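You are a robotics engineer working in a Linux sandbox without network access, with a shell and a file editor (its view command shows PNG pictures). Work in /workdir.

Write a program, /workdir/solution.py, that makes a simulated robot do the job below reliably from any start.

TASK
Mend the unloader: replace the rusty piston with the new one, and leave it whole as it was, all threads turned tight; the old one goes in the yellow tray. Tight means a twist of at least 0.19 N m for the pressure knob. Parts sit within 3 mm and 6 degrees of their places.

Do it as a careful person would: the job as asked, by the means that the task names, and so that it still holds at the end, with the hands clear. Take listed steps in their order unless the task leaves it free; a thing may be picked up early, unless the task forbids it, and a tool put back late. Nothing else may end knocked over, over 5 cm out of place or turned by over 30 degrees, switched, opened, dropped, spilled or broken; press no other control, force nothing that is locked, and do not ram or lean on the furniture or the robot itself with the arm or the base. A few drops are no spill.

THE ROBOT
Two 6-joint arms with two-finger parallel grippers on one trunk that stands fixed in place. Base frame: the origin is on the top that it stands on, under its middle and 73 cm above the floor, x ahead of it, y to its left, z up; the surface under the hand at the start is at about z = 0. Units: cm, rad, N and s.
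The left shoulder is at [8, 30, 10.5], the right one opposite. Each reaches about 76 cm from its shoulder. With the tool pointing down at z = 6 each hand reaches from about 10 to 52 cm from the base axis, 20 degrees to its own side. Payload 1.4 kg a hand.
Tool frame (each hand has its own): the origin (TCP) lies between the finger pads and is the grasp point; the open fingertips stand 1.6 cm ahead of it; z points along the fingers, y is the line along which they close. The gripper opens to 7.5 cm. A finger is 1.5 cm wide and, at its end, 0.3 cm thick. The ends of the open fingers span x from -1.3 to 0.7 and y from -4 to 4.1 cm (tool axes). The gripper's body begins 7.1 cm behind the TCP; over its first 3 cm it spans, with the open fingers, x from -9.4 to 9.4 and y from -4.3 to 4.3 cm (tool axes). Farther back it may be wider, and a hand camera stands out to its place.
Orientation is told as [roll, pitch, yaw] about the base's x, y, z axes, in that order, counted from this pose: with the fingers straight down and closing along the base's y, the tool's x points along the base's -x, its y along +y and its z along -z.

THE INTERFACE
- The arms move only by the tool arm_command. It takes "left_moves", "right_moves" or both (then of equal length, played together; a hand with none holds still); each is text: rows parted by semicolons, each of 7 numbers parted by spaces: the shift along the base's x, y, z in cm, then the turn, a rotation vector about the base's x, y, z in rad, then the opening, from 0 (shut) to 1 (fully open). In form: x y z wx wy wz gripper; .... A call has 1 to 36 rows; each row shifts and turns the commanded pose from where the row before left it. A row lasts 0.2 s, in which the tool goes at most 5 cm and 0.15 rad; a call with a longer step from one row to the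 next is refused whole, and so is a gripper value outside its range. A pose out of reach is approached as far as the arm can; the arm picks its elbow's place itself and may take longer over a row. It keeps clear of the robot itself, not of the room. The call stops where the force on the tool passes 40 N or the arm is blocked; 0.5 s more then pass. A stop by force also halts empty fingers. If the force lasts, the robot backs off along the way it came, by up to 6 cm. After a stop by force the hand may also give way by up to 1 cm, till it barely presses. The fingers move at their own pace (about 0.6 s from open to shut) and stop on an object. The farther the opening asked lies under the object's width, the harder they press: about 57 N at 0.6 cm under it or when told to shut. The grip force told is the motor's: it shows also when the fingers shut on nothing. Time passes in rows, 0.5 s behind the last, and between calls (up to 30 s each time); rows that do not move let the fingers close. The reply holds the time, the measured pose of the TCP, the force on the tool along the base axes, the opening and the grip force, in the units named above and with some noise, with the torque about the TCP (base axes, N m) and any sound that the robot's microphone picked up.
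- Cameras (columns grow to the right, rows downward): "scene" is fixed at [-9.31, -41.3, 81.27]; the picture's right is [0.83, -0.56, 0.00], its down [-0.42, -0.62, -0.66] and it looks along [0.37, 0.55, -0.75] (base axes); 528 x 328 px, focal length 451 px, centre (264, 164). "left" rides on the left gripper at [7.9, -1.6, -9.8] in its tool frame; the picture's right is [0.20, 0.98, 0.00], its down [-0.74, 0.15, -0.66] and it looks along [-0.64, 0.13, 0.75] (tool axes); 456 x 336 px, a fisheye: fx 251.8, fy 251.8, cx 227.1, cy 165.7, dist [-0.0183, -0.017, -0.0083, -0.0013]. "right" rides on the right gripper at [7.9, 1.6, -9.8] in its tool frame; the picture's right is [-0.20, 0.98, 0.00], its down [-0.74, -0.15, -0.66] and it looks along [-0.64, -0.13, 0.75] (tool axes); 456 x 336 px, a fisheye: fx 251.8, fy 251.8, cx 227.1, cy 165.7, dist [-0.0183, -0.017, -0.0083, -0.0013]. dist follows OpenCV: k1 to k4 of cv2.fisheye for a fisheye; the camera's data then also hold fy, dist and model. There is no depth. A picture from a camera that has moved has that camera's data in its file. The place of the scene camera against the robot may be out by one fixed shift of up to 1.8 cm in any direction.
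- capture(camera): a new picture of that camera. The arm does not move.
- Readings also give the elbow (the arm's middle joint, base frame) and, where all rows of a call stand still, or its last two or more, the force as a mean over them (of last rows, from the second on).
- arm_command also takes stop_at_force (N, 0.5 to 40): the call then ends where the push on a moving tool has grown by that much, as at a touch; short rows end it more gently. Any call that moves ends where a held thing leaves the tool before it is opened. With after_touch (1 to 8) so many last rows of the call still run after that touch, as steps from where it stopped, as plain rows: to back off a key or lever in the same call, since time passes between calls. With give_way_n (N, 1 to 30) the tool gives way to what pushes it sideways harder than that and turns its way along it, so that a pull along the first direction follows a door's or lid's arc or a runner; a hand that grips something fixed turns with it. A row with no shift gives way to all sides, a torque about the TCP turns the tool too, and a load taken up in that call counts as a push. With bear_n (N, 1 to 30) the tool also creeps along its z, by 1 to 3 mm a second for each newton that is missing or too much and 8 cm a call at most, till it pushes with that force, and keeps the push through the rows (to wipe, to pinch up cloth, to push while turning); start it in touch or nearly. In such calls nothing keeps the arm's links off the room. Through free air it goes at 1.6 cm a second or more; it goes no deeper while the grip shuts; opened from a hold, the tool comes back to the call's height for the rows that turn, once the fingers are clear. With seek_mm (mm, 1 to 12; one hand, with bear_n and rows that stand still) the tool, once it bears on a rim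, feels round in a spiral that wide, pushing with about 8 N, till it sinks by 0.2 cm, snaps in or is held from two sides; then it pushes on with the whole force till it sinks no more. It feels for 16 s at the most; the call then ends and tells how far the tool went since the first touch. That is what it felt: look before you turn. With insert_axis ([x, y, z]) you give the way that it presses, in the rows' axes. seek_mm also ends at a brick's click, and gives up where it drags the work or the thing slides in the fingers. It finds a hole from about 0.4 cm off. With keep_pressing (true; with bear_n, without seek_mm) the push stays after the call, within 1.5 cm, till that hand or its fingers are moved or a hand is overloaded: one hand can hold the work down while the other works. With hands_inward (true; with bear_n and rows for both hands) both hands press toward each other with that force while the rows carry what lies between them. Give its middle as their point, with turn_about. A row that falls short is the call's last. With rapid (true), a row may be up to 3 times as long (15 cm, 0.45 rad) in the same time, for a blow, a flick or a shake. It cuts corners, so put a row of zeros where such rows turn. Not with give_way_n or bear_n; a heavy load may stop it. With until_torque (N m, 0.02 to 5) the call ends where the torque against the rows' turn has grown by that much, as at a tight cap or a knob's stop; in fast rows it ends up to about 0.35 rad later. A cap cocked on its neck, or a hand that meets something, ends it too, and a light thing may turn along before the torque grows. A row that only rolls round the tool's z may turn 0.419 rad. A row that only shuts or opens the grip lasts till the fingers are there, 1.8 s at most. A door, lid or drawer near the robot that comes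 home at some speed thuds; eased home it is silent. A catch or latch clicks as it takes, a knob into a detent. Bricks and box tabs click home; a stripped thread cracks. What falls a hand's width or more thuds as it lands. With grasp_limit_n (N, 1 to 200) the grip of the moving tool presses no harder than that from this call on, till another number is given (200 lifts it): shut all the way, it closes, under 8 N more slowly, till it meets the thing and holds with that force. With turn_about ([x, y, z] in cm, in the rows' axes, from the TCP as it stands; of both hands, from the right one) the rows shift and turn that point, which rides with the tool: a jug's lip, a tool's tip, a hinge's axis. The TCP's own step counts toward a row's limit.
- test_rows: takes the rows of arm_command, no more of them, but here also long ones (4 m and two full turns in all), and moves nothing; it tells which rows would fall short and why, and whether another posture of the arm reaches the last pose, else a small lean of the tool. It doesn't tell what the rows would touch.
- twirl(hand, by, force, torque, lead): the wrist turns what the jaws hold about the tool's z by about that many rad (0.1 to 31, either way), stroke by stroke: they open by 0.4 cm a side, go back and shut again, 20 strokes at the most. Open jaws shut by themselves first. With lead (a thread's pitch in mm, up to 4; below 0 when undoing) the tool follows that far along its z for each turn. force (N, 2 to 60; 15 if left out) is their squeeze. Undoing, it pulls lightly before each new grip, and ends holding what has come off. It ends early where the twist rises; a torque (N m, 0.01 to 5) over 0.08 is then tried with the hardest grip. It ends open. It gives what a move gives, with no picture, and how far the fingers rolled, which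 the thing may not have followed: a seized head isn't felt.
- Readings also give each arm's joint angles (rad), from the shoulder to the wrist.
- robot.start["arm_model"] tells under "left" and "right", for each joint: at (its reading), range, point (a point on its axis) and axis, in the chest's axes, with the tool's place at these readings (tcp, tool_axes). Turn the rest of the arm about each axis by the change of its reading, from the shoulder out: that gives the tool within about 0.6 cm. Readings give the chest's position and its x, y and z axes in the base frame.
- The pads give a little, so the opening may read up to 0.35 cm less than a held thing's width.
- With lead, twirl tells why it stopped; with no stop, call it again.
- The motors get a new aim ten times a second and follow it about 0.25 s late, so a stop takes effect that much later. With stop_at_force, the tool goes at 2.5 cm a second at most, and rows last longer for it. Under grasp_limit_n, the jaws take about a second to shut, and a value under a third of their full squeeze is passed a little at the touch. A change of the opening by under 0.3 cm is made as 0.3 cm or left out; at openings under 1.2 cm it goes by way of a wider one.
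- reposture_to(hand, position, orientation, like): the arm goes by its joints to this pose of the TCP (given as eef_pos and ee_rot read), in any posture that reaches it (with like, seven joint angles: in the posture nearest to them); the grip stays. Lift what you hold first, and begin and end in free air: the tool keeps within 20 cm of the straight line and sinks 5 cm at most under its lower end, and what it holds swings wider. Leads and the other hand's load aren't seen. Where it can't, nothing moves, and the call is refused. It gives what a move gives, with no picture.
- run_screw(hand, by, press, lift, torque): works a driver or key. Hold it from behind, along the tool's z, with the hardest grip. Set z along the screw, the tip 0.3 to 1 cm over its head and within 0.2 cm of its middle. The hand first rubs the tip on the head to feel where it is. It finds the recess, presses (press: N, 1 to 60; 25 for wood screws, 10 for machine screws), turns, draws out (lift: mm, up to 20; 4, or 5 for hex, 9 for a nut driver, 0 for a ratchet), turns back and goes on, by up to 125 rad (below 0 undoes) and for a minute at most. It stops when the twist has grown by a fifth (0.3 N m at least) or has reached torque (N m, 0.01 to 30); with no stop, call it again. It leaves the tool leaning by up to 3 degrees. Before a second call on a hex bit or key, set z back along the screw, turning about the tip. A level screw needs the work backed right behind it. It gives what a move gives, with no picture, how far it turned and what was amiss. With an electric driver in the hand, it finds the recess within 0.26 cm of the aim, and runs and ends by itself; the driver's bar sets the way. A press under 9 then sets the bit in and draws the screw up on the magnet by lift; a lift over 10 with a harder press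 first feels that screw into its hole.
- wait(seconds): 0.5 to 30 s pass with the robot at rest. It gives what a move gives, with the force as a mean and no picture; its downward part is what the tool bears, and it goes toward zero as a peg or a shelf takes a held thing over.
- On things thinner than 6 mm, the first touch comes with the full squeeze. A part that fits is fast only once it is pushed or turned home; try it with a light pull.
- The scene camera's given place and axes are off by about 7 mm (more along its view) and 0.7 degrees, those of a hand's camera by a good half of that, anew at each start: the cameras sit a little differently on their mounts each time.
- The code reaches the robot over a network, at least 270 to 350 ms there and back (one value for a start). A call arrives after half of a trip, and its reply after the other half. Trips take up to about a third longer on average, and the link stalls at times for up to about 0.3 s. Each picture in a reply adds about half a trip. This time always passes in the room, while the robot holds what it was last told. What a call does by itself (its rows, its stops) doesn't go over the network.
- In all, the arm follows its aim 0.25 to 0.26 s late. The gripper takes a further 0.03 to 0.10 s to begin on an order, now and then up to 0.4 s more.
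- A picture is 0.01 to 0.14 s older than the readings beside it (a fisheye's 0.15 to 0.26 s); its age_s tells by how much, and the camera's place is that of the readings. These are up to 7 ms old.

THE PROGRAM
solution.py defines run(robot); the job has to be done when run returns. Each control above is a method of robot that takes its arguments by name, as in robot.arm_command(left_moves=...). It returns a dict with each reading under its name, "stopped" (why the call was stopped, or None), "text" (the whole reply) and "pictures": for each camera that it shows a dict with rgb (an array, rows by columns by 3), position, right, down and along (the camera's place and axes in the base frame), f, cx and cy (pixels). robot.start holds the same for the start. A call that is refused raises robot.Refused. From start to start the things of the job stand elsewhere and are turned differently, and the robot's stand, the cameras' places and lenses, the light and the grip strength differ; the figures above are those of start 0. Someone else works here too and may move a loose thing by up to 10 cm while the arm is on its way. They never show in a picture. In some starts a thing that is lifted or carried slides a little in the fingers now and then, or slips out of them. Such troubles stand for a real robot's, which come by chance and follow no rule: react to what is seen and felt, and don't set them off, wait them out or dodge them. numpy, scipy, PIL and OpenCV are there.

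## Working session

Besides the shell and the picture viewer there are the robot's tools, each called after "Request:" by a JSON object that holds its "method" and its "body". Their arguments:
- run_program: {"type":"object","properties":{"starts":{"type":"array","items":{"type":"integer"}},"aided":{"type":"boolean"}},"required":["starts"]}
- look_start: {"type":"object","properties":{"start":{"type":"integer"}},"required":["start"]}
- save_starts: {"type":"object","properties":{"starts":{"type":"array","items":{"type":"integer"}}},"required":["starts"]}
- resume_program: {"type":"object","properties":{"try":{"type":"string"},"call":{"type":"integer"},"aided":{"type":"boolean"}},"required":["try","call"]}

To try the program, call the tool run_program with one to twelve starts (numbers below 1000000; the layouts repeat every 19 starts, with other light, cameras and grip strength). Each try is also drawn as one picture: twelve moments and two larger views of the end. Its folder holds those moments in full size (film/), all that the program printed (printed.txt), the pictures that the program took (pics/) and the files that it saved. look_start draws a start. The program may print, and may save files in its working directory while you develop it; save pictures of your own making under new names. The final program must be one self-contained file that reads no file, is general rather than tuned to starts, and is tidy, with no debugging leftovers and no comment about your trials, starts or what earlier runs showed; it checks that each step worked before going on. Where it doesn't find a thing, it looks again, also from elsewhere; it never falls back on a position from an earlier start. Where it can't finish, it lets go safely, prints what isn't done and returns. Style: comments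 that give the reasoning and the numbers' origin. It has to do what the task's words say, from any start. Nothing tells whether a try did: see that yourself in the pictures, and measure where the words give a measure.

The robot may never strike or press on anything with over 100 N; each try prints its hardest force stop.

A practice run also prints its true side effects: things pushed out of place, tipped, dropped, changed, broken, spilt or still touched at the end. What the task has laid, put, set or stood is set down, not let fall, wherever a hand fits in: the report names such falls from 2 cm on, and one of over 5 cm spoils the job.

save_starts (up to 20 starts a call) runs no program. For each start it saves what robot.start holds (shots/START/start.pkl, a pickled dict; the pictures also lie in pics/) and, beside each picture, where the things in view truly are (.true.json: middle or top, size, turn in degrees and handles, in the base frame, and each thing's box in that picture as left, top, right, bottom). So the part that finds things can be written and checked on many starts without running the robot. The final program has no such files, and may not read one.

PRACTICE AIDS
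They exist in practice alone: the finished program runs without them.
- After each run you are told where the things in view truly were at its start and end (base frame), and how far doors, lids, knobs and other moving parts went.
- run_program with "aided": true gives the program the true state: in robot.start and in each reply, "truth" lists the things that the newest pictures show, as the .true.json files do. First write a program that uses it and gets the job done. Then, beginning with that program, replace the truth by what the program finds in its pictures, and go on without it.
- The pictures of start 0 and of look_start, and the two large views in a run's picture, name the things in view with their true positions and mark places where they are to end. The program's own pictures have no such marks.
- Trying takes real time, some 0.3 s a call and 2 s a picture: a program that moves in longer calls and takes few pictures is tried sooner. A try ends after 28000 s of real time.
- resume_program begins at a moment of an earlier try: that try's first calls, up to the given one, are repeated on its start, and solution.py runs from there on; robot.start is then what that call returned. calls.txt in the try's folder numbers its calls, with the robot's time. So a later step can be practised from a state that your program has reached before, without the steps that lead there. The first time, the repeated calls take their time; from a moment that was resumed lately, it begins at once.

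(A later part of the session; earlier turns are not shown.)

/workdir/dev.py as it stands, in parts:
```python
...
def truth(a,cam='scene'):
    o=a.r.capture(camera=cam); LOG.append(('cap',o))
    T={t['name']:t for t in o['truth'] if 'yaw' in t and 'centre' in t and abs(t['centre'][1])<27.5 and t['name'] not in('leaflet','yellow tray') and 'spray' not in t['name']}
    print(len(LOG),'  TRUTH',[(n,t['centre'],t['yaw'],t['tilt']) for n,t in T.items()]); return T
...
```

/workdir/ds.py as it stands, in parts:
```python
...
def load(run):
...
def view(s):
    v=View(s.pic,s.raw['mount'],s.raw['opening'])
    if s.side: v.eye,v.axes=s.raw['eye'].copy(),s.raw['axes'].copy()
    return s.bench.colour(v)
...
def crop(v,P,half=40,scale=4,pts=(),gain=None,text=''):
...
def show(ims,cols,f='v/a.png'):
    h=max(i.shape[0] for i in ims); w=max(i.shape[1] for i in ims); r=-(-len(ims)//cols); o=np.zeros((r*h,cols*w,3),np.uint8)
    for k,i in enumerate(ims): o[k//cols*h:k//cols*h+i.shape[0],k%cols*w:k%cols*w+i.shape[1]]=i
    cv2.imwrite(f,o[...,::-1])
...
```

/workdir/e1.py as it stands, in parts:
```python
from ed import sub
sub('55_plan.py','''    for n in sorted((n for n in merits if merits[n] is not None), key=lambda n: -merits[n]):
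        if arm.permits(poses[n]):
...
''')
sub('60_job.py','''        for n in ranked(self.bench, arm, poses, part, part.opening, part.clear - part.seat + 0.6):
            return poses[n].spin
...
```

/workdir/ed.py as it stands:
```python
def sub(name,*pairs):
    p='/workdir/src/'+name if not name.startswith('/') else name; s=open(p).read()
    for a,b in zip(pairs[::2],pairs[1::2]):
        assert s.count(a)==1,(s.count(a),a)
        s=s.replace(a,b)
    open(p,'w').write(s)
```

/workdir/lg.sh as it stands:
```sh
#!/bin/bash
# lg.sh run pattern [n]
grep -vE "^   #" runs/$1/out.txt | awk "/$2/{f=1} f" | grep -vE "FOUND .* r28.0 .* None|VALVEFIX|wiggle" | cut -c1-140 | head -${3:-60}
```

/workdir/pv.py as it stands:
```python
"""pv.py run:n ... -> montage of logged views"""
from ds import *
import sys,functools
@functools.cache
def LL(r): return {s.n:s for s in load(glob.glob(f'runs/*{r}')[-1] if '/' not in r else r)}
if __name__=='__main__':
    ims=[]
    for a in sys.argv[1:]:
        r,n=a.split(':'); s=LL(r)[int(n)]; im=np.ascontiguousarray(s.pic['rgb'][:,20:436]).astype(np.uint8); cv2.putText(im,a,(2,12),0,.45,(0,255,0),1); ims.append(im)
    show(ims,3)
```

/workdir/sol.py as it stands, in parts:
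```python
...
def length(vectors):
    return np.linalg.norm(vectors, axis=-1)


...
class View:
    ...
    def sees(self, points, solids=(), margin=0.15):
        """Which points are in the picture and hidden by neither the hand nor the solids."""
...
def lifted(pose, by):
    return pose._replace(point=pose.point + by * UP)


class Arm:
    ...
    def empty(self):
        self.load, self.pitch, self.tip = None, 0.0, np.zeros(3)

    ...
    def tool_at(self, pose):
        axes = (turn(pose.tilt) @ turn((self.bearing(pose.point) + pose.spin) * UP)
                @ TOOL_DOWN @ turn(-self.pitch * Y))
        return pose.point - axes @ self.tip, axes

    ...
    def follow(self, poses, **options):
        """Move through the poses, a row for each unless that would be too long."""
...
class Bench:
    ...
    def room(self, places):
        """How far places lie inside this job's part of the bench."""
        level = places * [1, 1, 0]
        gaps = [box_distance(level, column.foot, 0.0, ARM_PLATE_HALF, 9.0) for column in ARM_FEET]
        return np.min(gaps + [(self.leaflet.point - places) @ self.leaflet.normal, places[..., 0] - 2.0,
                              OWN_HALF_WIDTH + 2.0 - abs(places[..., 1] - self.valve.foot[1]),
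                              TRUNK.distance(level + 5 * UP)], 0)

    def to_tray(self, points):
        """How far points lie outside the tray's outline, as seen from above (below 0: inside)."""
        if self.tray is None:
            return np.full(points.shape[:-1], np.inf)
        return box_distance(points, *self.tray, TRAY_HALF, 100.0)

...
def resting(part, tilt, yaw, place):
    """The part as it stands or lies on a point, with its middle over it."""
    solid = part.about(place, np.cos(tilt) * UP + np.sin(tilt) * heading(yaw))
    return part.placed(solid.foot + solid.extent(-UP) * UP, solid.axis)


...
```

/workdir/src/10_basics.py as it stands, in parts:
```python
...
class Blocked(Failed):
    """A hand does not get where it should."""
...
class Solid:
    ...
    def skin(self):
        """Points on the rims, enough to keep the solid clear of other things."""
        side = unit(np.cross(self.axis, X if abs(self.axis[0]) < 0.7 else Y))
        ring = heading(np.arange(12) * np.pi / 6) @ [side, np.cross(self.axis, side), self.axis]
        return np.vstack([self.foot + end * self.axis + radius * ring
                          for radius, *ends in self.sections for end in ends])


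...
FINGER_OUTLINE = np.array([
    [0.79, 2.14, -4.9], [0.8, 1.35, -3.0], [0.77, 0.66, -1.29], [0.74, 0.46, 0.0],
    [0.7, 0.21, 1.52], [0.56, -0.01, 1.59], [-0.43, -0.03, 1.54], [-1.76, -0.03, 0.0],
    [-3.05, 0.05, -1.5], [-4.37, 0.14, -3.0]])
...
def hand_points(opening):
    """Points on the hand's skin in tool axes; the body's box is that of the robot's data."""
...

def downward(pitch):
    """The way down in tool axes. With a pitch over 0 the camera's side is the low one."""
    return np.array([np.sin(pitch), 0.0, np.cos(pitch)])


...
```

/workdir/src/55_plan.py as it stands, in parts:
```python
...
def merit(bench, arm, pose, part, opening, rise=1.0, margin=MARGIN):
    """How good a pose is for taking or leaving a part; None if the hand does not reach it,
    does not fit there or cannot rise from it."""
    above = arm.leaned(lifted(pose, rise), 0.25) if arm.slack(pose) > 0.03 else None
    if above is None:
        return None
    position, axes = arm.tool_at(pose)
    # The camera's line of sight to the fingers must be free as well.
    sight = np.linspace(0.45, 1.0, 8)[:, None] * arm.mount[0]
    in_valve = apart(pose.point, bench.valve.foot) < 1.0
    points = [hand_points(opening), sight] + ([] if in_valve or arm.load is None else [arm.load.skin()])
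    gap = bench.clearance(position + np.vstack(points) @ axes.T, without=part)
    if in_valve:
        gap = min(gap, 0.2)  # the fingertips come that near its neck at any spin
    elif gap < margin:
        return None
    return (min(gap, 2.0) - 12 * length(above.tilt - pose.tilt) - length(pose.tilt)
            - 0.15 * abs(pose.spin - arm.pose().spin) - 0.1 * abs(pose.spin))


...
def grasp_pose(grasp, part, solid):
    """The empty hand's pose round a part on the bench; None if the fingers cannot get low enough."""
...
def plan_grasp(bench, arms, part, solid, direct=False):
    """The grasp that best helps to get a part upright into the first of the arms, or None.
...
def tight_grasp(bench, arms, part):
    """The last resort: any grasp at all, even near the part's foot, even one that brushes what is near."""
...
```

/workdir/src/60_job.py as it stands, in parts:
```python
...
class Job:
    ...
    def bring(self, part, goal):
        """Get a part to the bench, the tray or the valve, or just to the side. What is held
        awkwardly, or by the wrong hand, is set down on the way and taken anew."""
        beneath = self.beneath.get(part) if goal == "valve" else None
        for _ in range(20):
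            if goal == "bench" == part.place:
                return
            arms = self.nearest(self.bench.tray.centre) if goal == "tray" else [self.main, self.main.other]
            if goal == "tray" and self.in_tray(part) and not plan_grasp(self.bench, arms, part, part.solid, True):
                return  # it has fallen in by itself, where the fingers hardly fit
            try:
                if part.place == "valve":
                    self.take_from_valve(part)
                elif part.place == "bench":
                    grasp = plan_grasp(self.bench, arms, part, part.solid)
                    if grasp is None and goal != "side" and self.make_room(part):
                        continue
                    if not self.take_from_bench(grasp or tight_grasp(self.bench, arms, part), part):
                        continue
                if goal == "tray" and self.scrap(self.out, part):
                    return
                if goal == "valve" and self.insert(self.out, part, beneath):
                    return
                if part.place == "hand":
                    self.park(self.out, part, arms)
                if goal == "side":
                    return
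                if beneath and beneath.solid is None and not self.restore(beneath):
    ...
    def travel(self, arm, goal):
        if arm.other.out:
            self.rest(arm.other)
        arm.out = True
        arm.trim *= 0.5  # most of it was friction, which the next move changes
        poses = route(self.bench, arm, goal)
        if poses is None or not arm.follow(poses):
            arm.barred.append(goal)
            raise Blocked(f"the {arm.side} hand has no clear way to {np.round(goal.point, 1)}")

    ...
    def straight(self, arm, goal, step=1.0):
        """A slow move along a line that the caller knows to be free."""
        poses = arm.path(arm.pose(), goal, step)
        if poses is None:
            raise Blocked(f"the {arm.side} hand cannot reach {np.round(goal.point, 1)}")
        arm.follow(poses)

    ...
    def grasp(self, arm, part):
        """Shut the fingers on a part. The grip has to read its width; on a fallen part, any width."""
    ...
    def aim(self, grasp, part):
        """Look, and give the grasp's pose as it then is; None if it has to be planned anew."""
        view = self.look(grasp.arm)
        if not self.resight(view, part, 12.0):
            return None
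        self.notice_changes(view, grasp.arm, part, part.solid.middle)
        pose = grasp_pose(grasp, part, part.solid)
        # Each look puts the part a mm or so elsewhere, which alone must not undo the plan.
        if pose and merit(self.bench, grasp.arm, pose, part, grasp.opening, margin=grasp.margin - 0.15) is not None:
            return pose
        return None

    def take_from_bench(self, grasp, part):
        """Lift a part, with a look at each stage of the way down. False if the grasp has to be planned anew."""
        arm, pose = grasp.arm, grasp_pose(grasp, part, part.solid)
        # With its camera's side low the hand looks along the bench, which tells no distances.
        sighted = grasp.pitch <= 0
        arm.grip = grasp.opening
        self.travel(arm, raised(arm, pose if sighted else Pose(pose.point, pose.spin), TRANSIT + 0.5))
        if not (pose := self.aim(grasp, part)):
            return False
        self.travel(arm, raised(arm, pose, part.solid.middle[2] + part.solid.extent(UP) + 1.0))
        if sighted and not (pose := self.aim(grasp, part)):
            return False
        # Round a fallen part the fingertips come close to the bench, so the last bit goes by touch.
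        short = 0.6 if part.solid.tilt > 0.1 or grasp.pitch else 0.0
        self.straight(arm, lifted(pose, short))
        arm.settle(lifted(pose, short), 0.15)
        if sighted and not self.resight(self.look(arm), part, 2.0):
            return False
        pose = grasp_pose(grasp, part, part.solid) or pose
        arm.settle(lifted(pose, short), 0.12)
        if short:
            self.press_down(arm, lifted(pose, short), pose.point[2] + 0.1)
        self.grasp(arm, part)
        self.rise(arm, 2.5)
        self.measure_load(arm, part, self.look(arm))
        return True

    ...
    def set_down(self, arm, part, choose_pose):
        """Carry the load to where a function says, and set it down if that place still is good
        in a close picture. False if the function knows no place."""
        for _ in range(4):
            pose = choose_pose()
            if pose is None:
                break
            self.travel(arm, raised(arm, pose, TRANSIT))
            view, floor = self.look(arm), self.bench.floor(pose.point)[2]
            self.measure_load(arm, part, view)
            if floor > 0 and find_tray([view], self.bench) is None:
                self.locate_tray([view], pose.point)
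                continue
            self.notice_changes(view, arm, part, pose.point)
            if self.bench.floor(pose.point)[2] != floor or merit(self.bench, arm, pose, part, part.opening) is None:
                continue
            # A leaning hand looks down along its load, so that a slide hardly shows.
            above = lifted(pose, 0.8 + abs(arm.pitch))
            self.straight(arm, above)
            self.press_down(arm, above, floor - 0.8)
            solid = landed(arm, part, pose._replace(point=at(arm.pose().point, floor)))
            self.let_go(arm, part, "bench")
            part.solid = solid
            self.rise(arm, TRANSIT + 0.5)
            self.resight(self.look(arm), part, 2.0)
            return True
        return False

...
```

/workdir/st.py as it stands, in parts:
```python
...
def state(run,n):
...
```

```bash
cd /workdir && grep DROP runs/049_start245/out.txt; ./lg.sh 049_start245 "DROP .* knob" 900 | grep -vE "rest|> take|> locate|> recover|HELD|INVALVE|FOUND (spring|guide|new|rusty)|PART (spring|guide|new|rusty)" | head -80; cat > t94.py <<'E'
from ds import *
L=load('runs/049_start239'); ims=[]
for s in L:
    t=s.truth.get('guide')
    if t and 144<s.n<210 and s.side:
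        v=view(s); d=length(t[0]-v.eye); 
        if v.sees(t[0][None])[0]: print(s.n,t[0],t[1],round(d,1),s.bench.room(t[0]),s.bench.valve.foot); ims.append(crop(v,t[0],50,3,text=str(s.n)))
show(ims,4)
E
python t94.py
```

```text
  DROP moving knob bench 6 of 16
  DROP moving spring bench 3 of 19
  DROP moving knob bench 6 of 16
The knob was dropped on purpose.
> seek_in_valve knob #94 t186.5
  FOUND knob #140 r28.0 0.94 (array([  5.94, -16.04,   2.38]), 90)
  PART knob #140 [ 0.25 -0.43 -0.08] tilt 90 believed 90 same at [  5.94 -16.04   2.38]
> bring spring bench #140 t354.2
> park right spring #149 t371.3
  SPOT spring (array([19.02, -3.17,  0.  ]), np.float64(-0.15)) pitch -0.00
  DROP moving spring bench 3 of 19
The spring was dropped on purpose.
> seek_in_valve spring #158 t378.4
> park right spring #170 t390.6
  SPOT spring (array([19.02, -3.17,  0.  ]), np.float64(-0.15)) pitch -0.01
> bring guide bench #186 t408.0
> park right guide #197 t421.1
  SPOT guide (array([ 38.52, -10.52,   0.  ]), np.float64(0.3)) pitch 0.00
> bring rusty piston tray #214 t439.2
> scrap right rusty piston #227 t454.3
> bring new piston valve #238 t470.8
  GRASP new piston right spin 0.00 pitch 0.0 op 4.4
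> insert right new piston #249 t486.9
> lower_in right new piston #258 t497.4
> bring guide valve #273 t514.4
  GRASP guide right spin 0.30 pitch 0.0 op 5.6
> insert right guide new piston #284 t528.6
> lower_in right guide #291 t536.7
> bring spring valve #306 t554.2
  GRASP spring right spin 0.30 pitch 0.0 op 5.1
> insert right spring guide #317 t567.9
> lower_in right spring #323 t574.8
> bring knob valve #334 t589.2
  GRASP knob left spin 1.57 pitch -0.45 op 7.1
  FOUND knob #347 r3.5 1.00 (array([  5.77, -16.32,   2.81]), 90)
  PART knob #347 [ 0.43 -0.15 -0.51] tilt 90 believed 90 same at [  5.77 -16.32   2.81]
  FOUND knob #349 r3.5 1.00 (array([  5.75, -16.28,   2.85]), 90)
  PART knob #349 [ 0.44 -0.19 -0.55] tilt 90 believed 90 same at [  5.75 -16.28   2.85]
  FOUND knob #356 r3.5 1.00 (array([  5.77, -16.28,   2.84]), 90)
  PART knob #356 [ 0.42 -0.19 -0.54] tilt 90 believed 90 same at [  5.77 -16.28   2.84]
The knob is not between the fingers.
  FOUND knob #370 r28.0 0.68 (array([  6.14, -16.36,   2.84]), 90)
  FOUND knob #373 r28.0 0.59 (array([  6.71, -15.86,   2.22]), 90)
  FOUND knob #376 r28.0 0.74 (array([  6.07, -16.28,   2.53]), 90)
  FOUND knob #395 r28.0 0.88 (array([  6.39, -16.17,   2.19]), 90)
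  PART knob #395 [-0.2  -0.3   0.11] tilt 90 believed 90 same at [  6.39 -16.17   2.19]
  GRASP knob left spin 1.56 pitch -0.45 op 7.1
  FOUND knob #408 r3.5 1.00 (array([  5.76, -16.32,   2.81]), 90)
  PART knob #408 [ 0.43 -0.15 -0.51] tilt 90 believed 90 same at [  5.76 -16.32   2.81]
  FOUND knob #410 r3.5 1.00 (array([  5.7 , -16.29,   2.81]), 90)
  PART knob #410 [ 0.5  -0.18 -0.51] tilt 90 believed 90 same at [  5.7  -16.29   2.81]
  FOUND knob #417 r3.5 1.00 (array([  5.7 , -16.31,   2.82]), 90)
  PART knob #417 [ 0.49 -0.16 -0.52] tilt 90 believed 90 same at [  5.7  -16.31   2.82]
The knob is not between the fingers.
  FOUND knob #431 r28.0 0.67 (array([  6.17, -16.35,   2.87]), 90)
  FOUND knob #434 r28.0 0.63 (array([  6.71, -15.72,   2.35]), 90)
  FOUND knob #437 r28.0 0.73 (array([  6.04, -16.31,   2.49]), 90)
  FOUND knob #456 r28.0 0.89 (array([  6.34, -16.19,   2.19]), 90)
  PART knob #456 [-0.15 -0.28  0.11] tilt 90 believed 90 same at [  6.34 -16.19   2.19]
  GRASP knob left spin 1.56 pitch -0.45 op 7.1
  FOUND knob #469 r3.5 1.00 (array([  5.77, -16.34,   2.79]), 90)
  PART knob #469 [ 0.42 -0.13 -0.49] tilt 90 believed 90 same at [  5.77 -16.34   2.79]
  FOUND knob #471 r3.5 1.00 (array([  5.7 , -16.27,   2.84]), 90)
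  PART knob #471 [ 0.49 -0.2  -0.54] tilt 90 believed 90 same at [  5.7  -16.27   2.84]
  FOUND knob #478 r3.5 1.00 (array([  5.71, -16.29,   2.84]), 90)
  PART knob #478 [ 0.48 -0.18 -0.54] tilt 90 believed 90 same at [  5.71 -16.29   2.84]
The knob is not between the fingers.
  FOUND knob #492 r28.0 0.63 (array([  6.12, -16.36,   2.84]), 90)
  FOUND knob #495 r28.0 0.64 (array([  6.68, -15.78,   2.29]), 90)
  FOUND knob #498 r28.0 0.72 (array([  6.02, -16.25,   2.59]), 90)
  FOUND knob #517 r28.0 0.88 (array([  6.32, -16.16,   2.19]), 90)
  PART knob #517 [-0.13 -0.31  0.11] tilt 90 believed 90 same at [  6.32 -16.16   2.19]
  GRASP knob left spin 1.56 pitch -0.45 op 7.1
  FOUND knob #530 r3.5 1.00 (array([  5.74, -16.33,   2.8 ]), 90)
  PART knob #530 [ 0.45 -0.13 -0.5 ] tilt 90 believed 90 same at [  5.74 -16.33   2.8 ]
  FOUND knob #532 r3.5 1.00 (array([  5.71, -16.28,   2.84]), 90)
  PART knob #532 [ 0.48 -0.19 -0.54] tilt 90 believed 90 same at [  5.71 -16.28   2.84]
  FOUND knob #539 r3.5 1.00 (array([  5.71, -16.29,   2.83]), 90)
  PART knob #539 [ 0.49 -0.18 -0.53] tilt 90 believed 90 same at [  5.71 -16.29   2.83]
The knob is not between the fingers.
  FOUND knob #553 r28.0 0.66 (array([  6.13, -16.35,   2.86]), 90)
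  FOUND knob #556 r28.0 0.64 (array([  6.72, -15.84,   2.27]), 90)
160 [21.78 37.54  1.5 ] 90 26.4 0.899999999999995 [24.18 11.44  0.  ]
163 [21.78 37.54  1.5 ] 90 46.9 0.899999999999995 [24.18 11.44  0.  ]
172 [21.78 37.54  1.5 ] 90 24.1 0.899999999999995 [24.18 11.44  0.  ]
179 [21.78 37.54  1.5 ] 90 34.2 0.899999999999995 [24.18 11.44  0.  ]
182 [21.78 37.54  1.5 ] 90 40.8 0.899999999999995 [24.18 11.44  0.  ]
194 [21.78 37.54  1.5 ] 90 31.3 0.899999999999995 [24.18 11.44  0.  ]
204 [21.78 37.54  1.5 ] 90 31.7 0.899999999999995 [24.18 11.44  0.  ]
```

View /workdir/v/a.png

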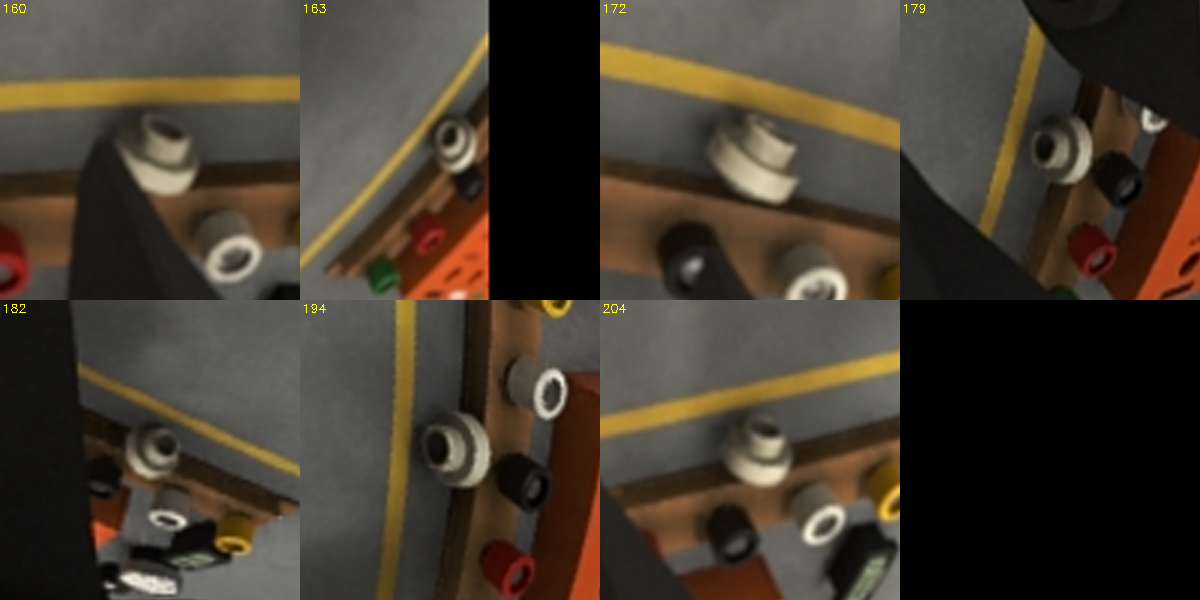

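```bash
cd /workdir && awk '/PART knob #349/{f=1} f' runs/049_start245/out.txt | head -16 | cut -c1-170; grep -E "CAL|BENCH" runs/049_start245/out.txt | cut -c1-150; python pv.py 049_start245:347 049_start245:349 049_start245:356 && cp v/a.png v/b.png
```

```text
  PART knob #349 [ 0.44 -0.19 -0.55] tilt 90 believed 90 same at [  5.75 -16.28   2.85]
   #350 t609.8 l n4 [7.63, -16.05, 8.14] [-0.014, 0.475, 0.068] F[0.7, -0.8, 2.2] Tz0.03 op7.1  !! [('left hand out of reach, approached as far as the arm can', "row 1 (r
   #351 t610.9 l n1 [7.63, -16.05, 8.14] [-0.014, 0.475, 0.068] F[0.2, 0.8, 1.4] Tz0.02 op7.1  !! [('left hand out of reach, approached as far as the arm can', "row 1 (ro
   #352 t611.9 l n1 [7.63, -16.05, 8.14] [-0.014, 0.475, 0.068] F[0.9, 0.5, 1.2] Tz0.03 op7.1  !! [('left hand out of reach, approached as far as the arm can', "row 1 (ro
   #353 t612.9 l n1 [7.63, -16.05, 8.15] [-0.014, 0.475, 0.068] F[-0.1, 0.6, 1.0] Tz0.02 op7.1  !! [('left hand out of reach, approached as far as the arm can', "row 1 (r
   #354 t613.9 l n1 [7.63, -16.05, 8.15] [-0.014, 0.475, 0.068] F[0.2, -0.4, 1.9] Tz0.04 op7.1  !! [('left hand out of reach, approached as far as the arm can', "row 1 (r
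   #355 t614.9 l n1 [7.63, -16.05, 8.15] [-0.014, 0.475, 0.068] F[0.3, -0.2, 0.8] Tz-0.01 op7.1  !! [('left hand out of reach, approached as far as the arm can', "row 1 (
  FOUND knob #356 r3.5 1.00 (array([  5.77, -16.28,   2.84]), 90)
  PART knob #356 [ 0.42 -0.19 -0.54] tilt 90 believed 90 same at [  5.77 -16.28   2.84]
   #357 t617.1 l n1 [7.63, -16.05, 8.15] [-0.014, 0.475, 0.068] F[-0.5, 0.2, 1.1] Tz-0.01 op7.1  !! [('left hand out of reach, approached as far as the arm can', "row 1 (
   #358 t618.1 l n1 [7.63, -16.05, 8.15] [-0.014, 0.475, 0.068] F[-0.6, 0.8, 1.2] Tz-0.01 op7.1  !! [('left hand out of reach, approached as far as the arm can', "row 1 (
   #359 t619.2 l n1 [7.63, -16.05, 8.15] [-0.014, 0.475, 0.068] F[-0.1, 0.2, 1.3] Tz-0.03 op7.1  !! [('left hand out of reach, approached as far as the arm can', "row 1 (
   #360 t620.2 l n1 [7.63, -16.05, 8.15] [-0.014, 0.475, 0.068] F[0.0, 0.9, 1.2] Tz0.01 op7.1  !! [('left hand out of reach, approached as far as the arm can', "row 1 (ro
   #361 t621.3 l n1 [7.63, -16.05, 8.15] [-0.014, 0.475, 0.068] F[0.0, -0.1, 1.8] Tz0.0 op7.1  !! [('left hand out of reach, approached as far as the arm can', "row 1 (ro
   #362 t622.3 l n1 [7.63, -16.05, 8.15] [-0.014, 0.475, 0.068] F[-0.1, 0.7, 0.7] Tz0.02 op7.1  !! [('left hand out of reach, approached as far as the arm can', "row 1 (r
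   #363 t623.7 l n1 [7.64, -16.05, 7.96] [-0.01, 0.477, 0.068] F[-0.9, 0.4, 0.2] Tz-0.01 op0.0  
  CAL right 6 of 6 dq [ 1.19  0.24  0.06 -0.33  1.26 -3.7 ] shift [0.98 0.57 0.19] mount [ 0.27 -0.11 -0.27]
  CAL left 6 of 6 dq [ 1.11  0.08 -0.08 -0.74  1.38 -2.79] shift [-0.08 -0.28 -0.18] mount [ 0.21  0.52 -0.53]
  BENCH valve [29.52 -3.17  0.  ] -0.02 main right leaflet [47.92 -3.17  0.  ] [ 1.   -0.06  0.  ] tray (array([33.6 , 15.11,  0.  ]), 28)
```

View /workdir/v/b.png

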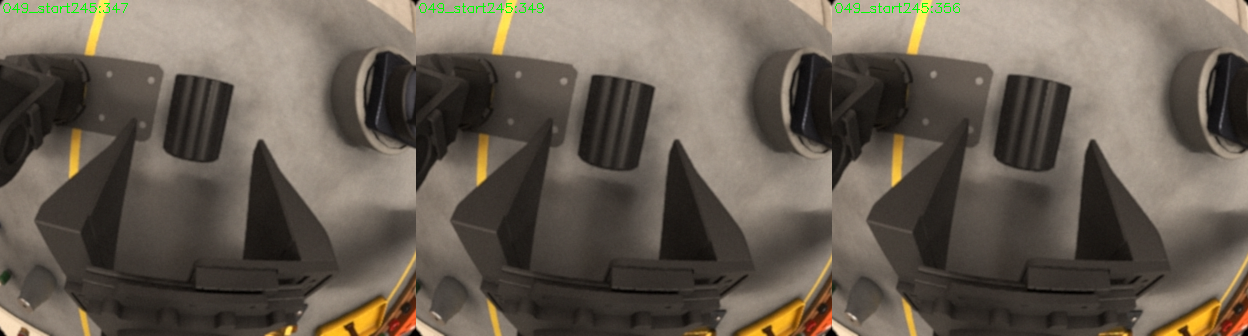

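```bash
cd /workdir && grep -m1 "#350 " runs/049_start245/out.txt | cut -c100-900; python - <<'E'
import pickle
D=pickle.load(open('runs/049_start245/log.pkl','rb'))
for n in range(335,347):
    nm,kw,o=D['log'][n]
    if nm=='test_rows': print(n,len(kw.get('left_moves',kw.get('right_moves')).split(';')),list(kw),o['text'][:330].replace('\n',' '))
E
grep -h "out of reach" runs/04[4-9]_start*/out.txt | sed 's/.*!! //' | sed 's/[0-9.]\+/N/g' | cut -c1-260 | sort | uniq -c | sort -rn | head
```

```text
[('left hand out of reach, approached as far as the arm can', "row 1 (row 1: the arm would meet the robot's body; short by 0.3 cm and 0.0 rad)")]
335 7 ['right_moves'] right hand would fall short: row 6, 7 (row 6: the arm would meet the robot's body; short by 1.9 cm and 0.0 rad; no clear posture reaches the last pose from here)
336 6 ['right_moves'] right hand would fall short: row 5, 6 (row 5: the arm would meet the robot's body; short by 1.9 cm and 0.0 rad; no clear posture reaches the last pose from here)
337 6 ['right_moves'] right hand would fall short: row 5, 6 (row 5: the arm would meet the robot's body; short by 1.8 cm and 0.0 rad; no clear posture reaches the last pose from here)
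338 7 ['right_moves'] right hand would fall short: row 6, 7 (row 6: the arm would meet the robot's body; short by 1.9 cm and 0.0 rad; no clear posture reaches the last pose from here)
339 6 ['right_moves'] right hand would fall short: row 5, 6 (row 5: the arm would meet the robot's body; short by 1.9 cm and 0.0 rad; no clear posture reaches the last pose from here)
340 6 ['right_moves'] right hand would fall short: row 5, 6 (row 5: the arm would meet the robot's body; short by 1.8 cm and 0.0 rad; no clear posture reaches the last pose from here)
341 7 ['right_moves'] right hand would fall short: row 6, 7 (row 6: the arm would meet the robot's body; short by 1.9 cm and 0.0 rad; no clear posture reaches the last pose from here)
342 6 ['right_moves'] right hand would fall short: row 5, 6 (row 5: the arm would meet the robot's body; short by 1.9 cm and 0.0 rad; no clear posture reaches the last pose from here)
343 6 ['right_moves'] right hand would fall short: row 5, 6 (row 5: the arm would meet the robot's body; short by 1.8 cm and 0.0 rad; no clear posture reaches the last pose from here)
344 9 ['left_moves'] left hand would fall short: row 4, 5, 6, 7, 8, 9 (row 4: the arm would meet the other arm; short by 5.0 cm and 0.14 rad; no clear posture reaches the last pose from here)
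    123 [('left hand out of reach, approached as far as the arm can', "row N (row N: the arm would meet the robot's body; short by N cm and N rad)")]
      1 [('right hand out of reach, approached as far as the arm can', 'row N (row N: the arm would meet the other arm; short by N cm and N rad)')]
      1 [('left hand out of reach, approached as far as the arm can', 'row N (row N: the arm would meet the other arm; short by N cm and N rad)')]
      1 [('left hand out of reach, approached as far as the arm can', 'row N (row N: joint N at its end (N is at the shoulder); short by N cm and N rad)')]
```

```bash
cd /workdir && python - <<'E'
from ed import sub
sub('10_basics.py','''def downward(pitch):''','''def swept_points(shut, opening):
    """Points that the pads' edges pass as they go from one opening to the other."""
    ys = np.linspace(shut, opening, 4) / 2
    return (FINGER_OUTLINE * [1, 0, 1] + np.r_[ys, -ys][:, None, None] * Y).reshape(-1, 3)


def downward(pitch):''')
sub('55_plan.py','''    points = [hand_points(opening), sight] + ([] if in_valve or arm.load is None else [arm.load.skin()])
''','''    points = [hand_points(opening), sight]
    if not in_valve:  # nothing else may get between the fingers, such as the tray's wall
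        points += [swept_points(part.width, opening)] + ([] if arm.load is None else [arm.load.skin()])
''')
sub('60_job.py','''        for _ in range(20):
            if goal == "bench" == part.place:''','''        for tries in range(20):
            if goal == "bench" == part.place:''',
'''                    if not self.take_from_bench(grasp or tight_grasp(self.bench, arms, part), part):
                        continue
''','''                    grasp = grasp or tight_grasp(self.bench, arms, part)
                    # Each look puts things a mm or two elsewhere, which must not undo plan after plan.
                    leeway = min(0.15 + 0.05 * tries, 0.6)
                    if not self.take_from_bench(grasp._replace(margin=grasp.margin - leeway), part):
                        continue
''',
'''        # Each look puts the part a mm or so elsewhere, which alone must not undo the plan.
        if pose and merit(self.bench, grasp.arm, pose, part, grasp.opening, margin=grasp.margin - 0.15) is not None:
''','''        if pose and merit(self.bench, grasp.arm, pose, part, grasp.opening, margin=grasp.margin) is not None:
''',
'''        """A slow move along a line that the caller knows to be free."""
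''','''        """A slow move along a line that the caller knows to be free. False if it falls short."""
''',
'''        arm.follow(poses)

    def rise''','''        return arm.follow(poses)

    def descend(self, arm, goal):
        """Straight down to a pose, if the robot lets the hand go there."""
        if not self.straight(arm, goal):
            arm.barred.append(goal)
            raise Blocked(f"the {arm.side} hand does not get down to {np.round(goal.point, 1)}")

    def rise''',
'''        self.straight(arm, lifted(pose, short))
''','''        self.descend(arm, lifted(pose, short))
''',
'''            self.straight(arm, above)
''','''            self.descend(arm, above)
''')
E
python build.py; cat t57.py | head -50; cat > t95.py <<'E'
from st import *
s,arms=state('049_start246',264); part=s.parts['guide']; part.solid=resting(part,np.pi,0.,np.array([23.6,3.65,0.]))
print(s.bench.tray,s.bench.to_tray(part.solid.middle))
for a in arms: a.empty()
g=plan_grasp(s.bench,arms,part,part.solid) or tight_grasp(s.bench,arms,part); p=grasp_pose(g,part,part.solid); pos,ax=g.arm.tool_at(p)
print(g.arm.side,g[1:],p,[s.bench.to_tray(pos+ax@[0,k*g.opening/2,1.6]) for k in (1,-1)])
E
python t95.py; time python t57.py 25 7 | tail -8
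```

```text
# offline chain of the recovery planning
from t40 import *
import sol
rng=np.random.default_rng(5); NP=[0]
def _p(s,p): NP[0]+=1; return True
Arm.permits=_p
def take(bench,arms,part,tight=False):
    g=plan_grasp(bench,arms,part,part.solid)
    if g is None and tight:
        try: g=tight_grasp(bench,arms,part)
        except Failed: pass
    if g is None: return None
    a=g.arm; a.empty(); pose=grasp_pose(g,part,part.solid); a.read=a.tool_at(pose); a.opening=part.width
    load=part.solid.in_axes(*a.read); axis=load.axis*([1,0,1] if abs(load.axis[1])<.75 else Y)
    a.hold(part,part.about(load.middle*[1,0,1],unit(axis))); part.solid=None; return g
def park(bench,a,part,arms):
    pose=parking_pose(bench,a,part,arms)
    if pose is None: return False
    pose=Pose(pose.point+np.r_[rng.normal(0,.4,2),0],pose.spin+rng.normal(0,.08))
    part.solid=landed(a,part,pose); a.empty(); return True
def chain_(bench,arms,part):
    tr=[]
    for a in arms: a.empty()
    for _ in range(9):
        others=[o for o in bench.parts if o.place=='bench' and o is not part and apart(o.solid.middle,part.solid.middle)<7 and bench.to_tray(o.solid.middle)>-.8]
        g=take(bench,arms,part,not others)
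        if g is None:
            if not others: return 'nograsp',tr
            o=min(others,key=lambda o:apart(o.solid.middle,part.solid.middle)); g=take(bench,arms,o,True); tr.append('room')
            if g is None or not park(bench,g.arm,o,arms): return 'noroom',tr
            continue
        a=g.arm; tr.append(f'{a.side[0]}{g.pitch:.2f}'+'T'*(g.margin==0))
        if a is arms[0] and -a.load.axis[2]>np.cos(.15) and a.tip[2]>part.hold-.5: return 'ok',tr
        if not park(bench,a,part,arms): return 'nospot',tr
    return 'loop',tr
if __name__=='__main__':
    C=collections.defaultdict(collections.Counter); t=time.time()
    for k,(bench,arms,part) in enumerate(cases(int(sys.argv[1]),int(sys.argv[2]))):
        key=part.name,round(np.degrees(part.solid.tilt)); so=part.solid; NP[0]=0; t1=time.time()
        if key[1]==0: continue
        r,tr=chain_(bench,arms,part); C[key][r]+=1; C[key]['steps']+=len(tr)
        if r!='ok' or len(tr)>4: print(k,key,r,tr,'rel',(so.middle-bench.valve.foot)[:2],'axis',round(np.degrees(direction(so.axis))),'valve',bench.valve.foot[:2],'tray',bench.to_tray(so.middle).round(1),NP,round(time.time()-t1),flush=True)
    for k in sorted(C): print(k,dict(C[k]))
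    print(time.time()-t)
Tray(centre=array([22.8 , -3.12,  0.  ]), yaw=np.float64(1.54)) 1.7914625837542895
left (np.float64(-1.4321809245846504), 0.7, 1.2, np.float64(3.6000000000000005), 0.4) Pose(point=array([23.55,  4.03,  1.76]), spin=np.float64(-0.4553656641236068), tilt=array([-0.69, -0.1 , -0.  ])) [np.float64(1.4599519907076024), np.float64(0.8529828866847531)]
('guide', 53) {'ok': 5, 'steps': 11}
('guide', 180) {'ok': 1, 'steps': 4}
('knob', 90) {'ok': 2, 'steps': 5}
('knob', 180) {'ok': 1, 'steps': 3}
('new piston', 95) {'ok': 6, 'steps': 17}
('spring', 90) {'ok': 5, 'steps': 13}
30.361928701400757
real	0m30.788s
user	0m30.214s
sys	0m0.411s
```

```bash
cd /workdir && ls && wc -l src/*.py sol.py
```

```text
__pycache__
aft.py
anom.py
build.py
cam.py
cand_false.pkl
cand_true.pkl
dev.py
ds.py
e1.py
ed.py
fallen.pkl
final_038.py
final_043.py
fing.pkl
fingM.pkl
fit.py
fits.pkl
fits2.pkl
guideviews.pkl
gv2.pkl
harness.py
kin.py
lg.sh
marg.py
mont.py
o1.txt
o2.txt
old_60_job.txt
pics
pv.py
res.pkl
runs
shots
sol.py
solution.py
solution_prev.py
src
src_043
st.py
start0
t1.py
t10.py
t11.py
t12.py
t2.py
t20.py
t21.py
t22.py
t23.py
t24.py
t25.py
t26.py
t27.py
t28.py
t29.py
t3.py
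t30.py
t31.py
t32.py
t33.py
t34.py
t35.py
t4.py
t40.py
t41.py
t42.py
t43.py
t44.py
t45.py
t46.py
t47.py
t48.py
t49.py
t5.py
t50.py
t51.py
t52.py
t53.py
t54.py
t55.py
t56.py
t57.py
t58.py
t6.py
t60.py
t61.py
t62.py
t63.py
t64.py
t65.py
t66.py
t7.py
t70.py
t71.npy
t71.py
t72.py
t73.py
t74.py
t75.py
t76.py
t77.py
t78.py
t79.py
t8.py
t80.py
t81.py
t82.py
t83.py
t84.py
t85.py
t86.py
t87.py
t88.py
t89.py
t9.py
t90.py
t91.py
t92.pkl
t92.py
t93.py
t94.py
t95.py
v
   337 src/10_basics.py
   220 src/20_view.py
   154 src/30_find.py
   315 src/40_arm.py
   270 src/50_bench.py
   188 src/55_plan.py
   639 src/60_job.py
  2123 sol.py
  4246 total
```

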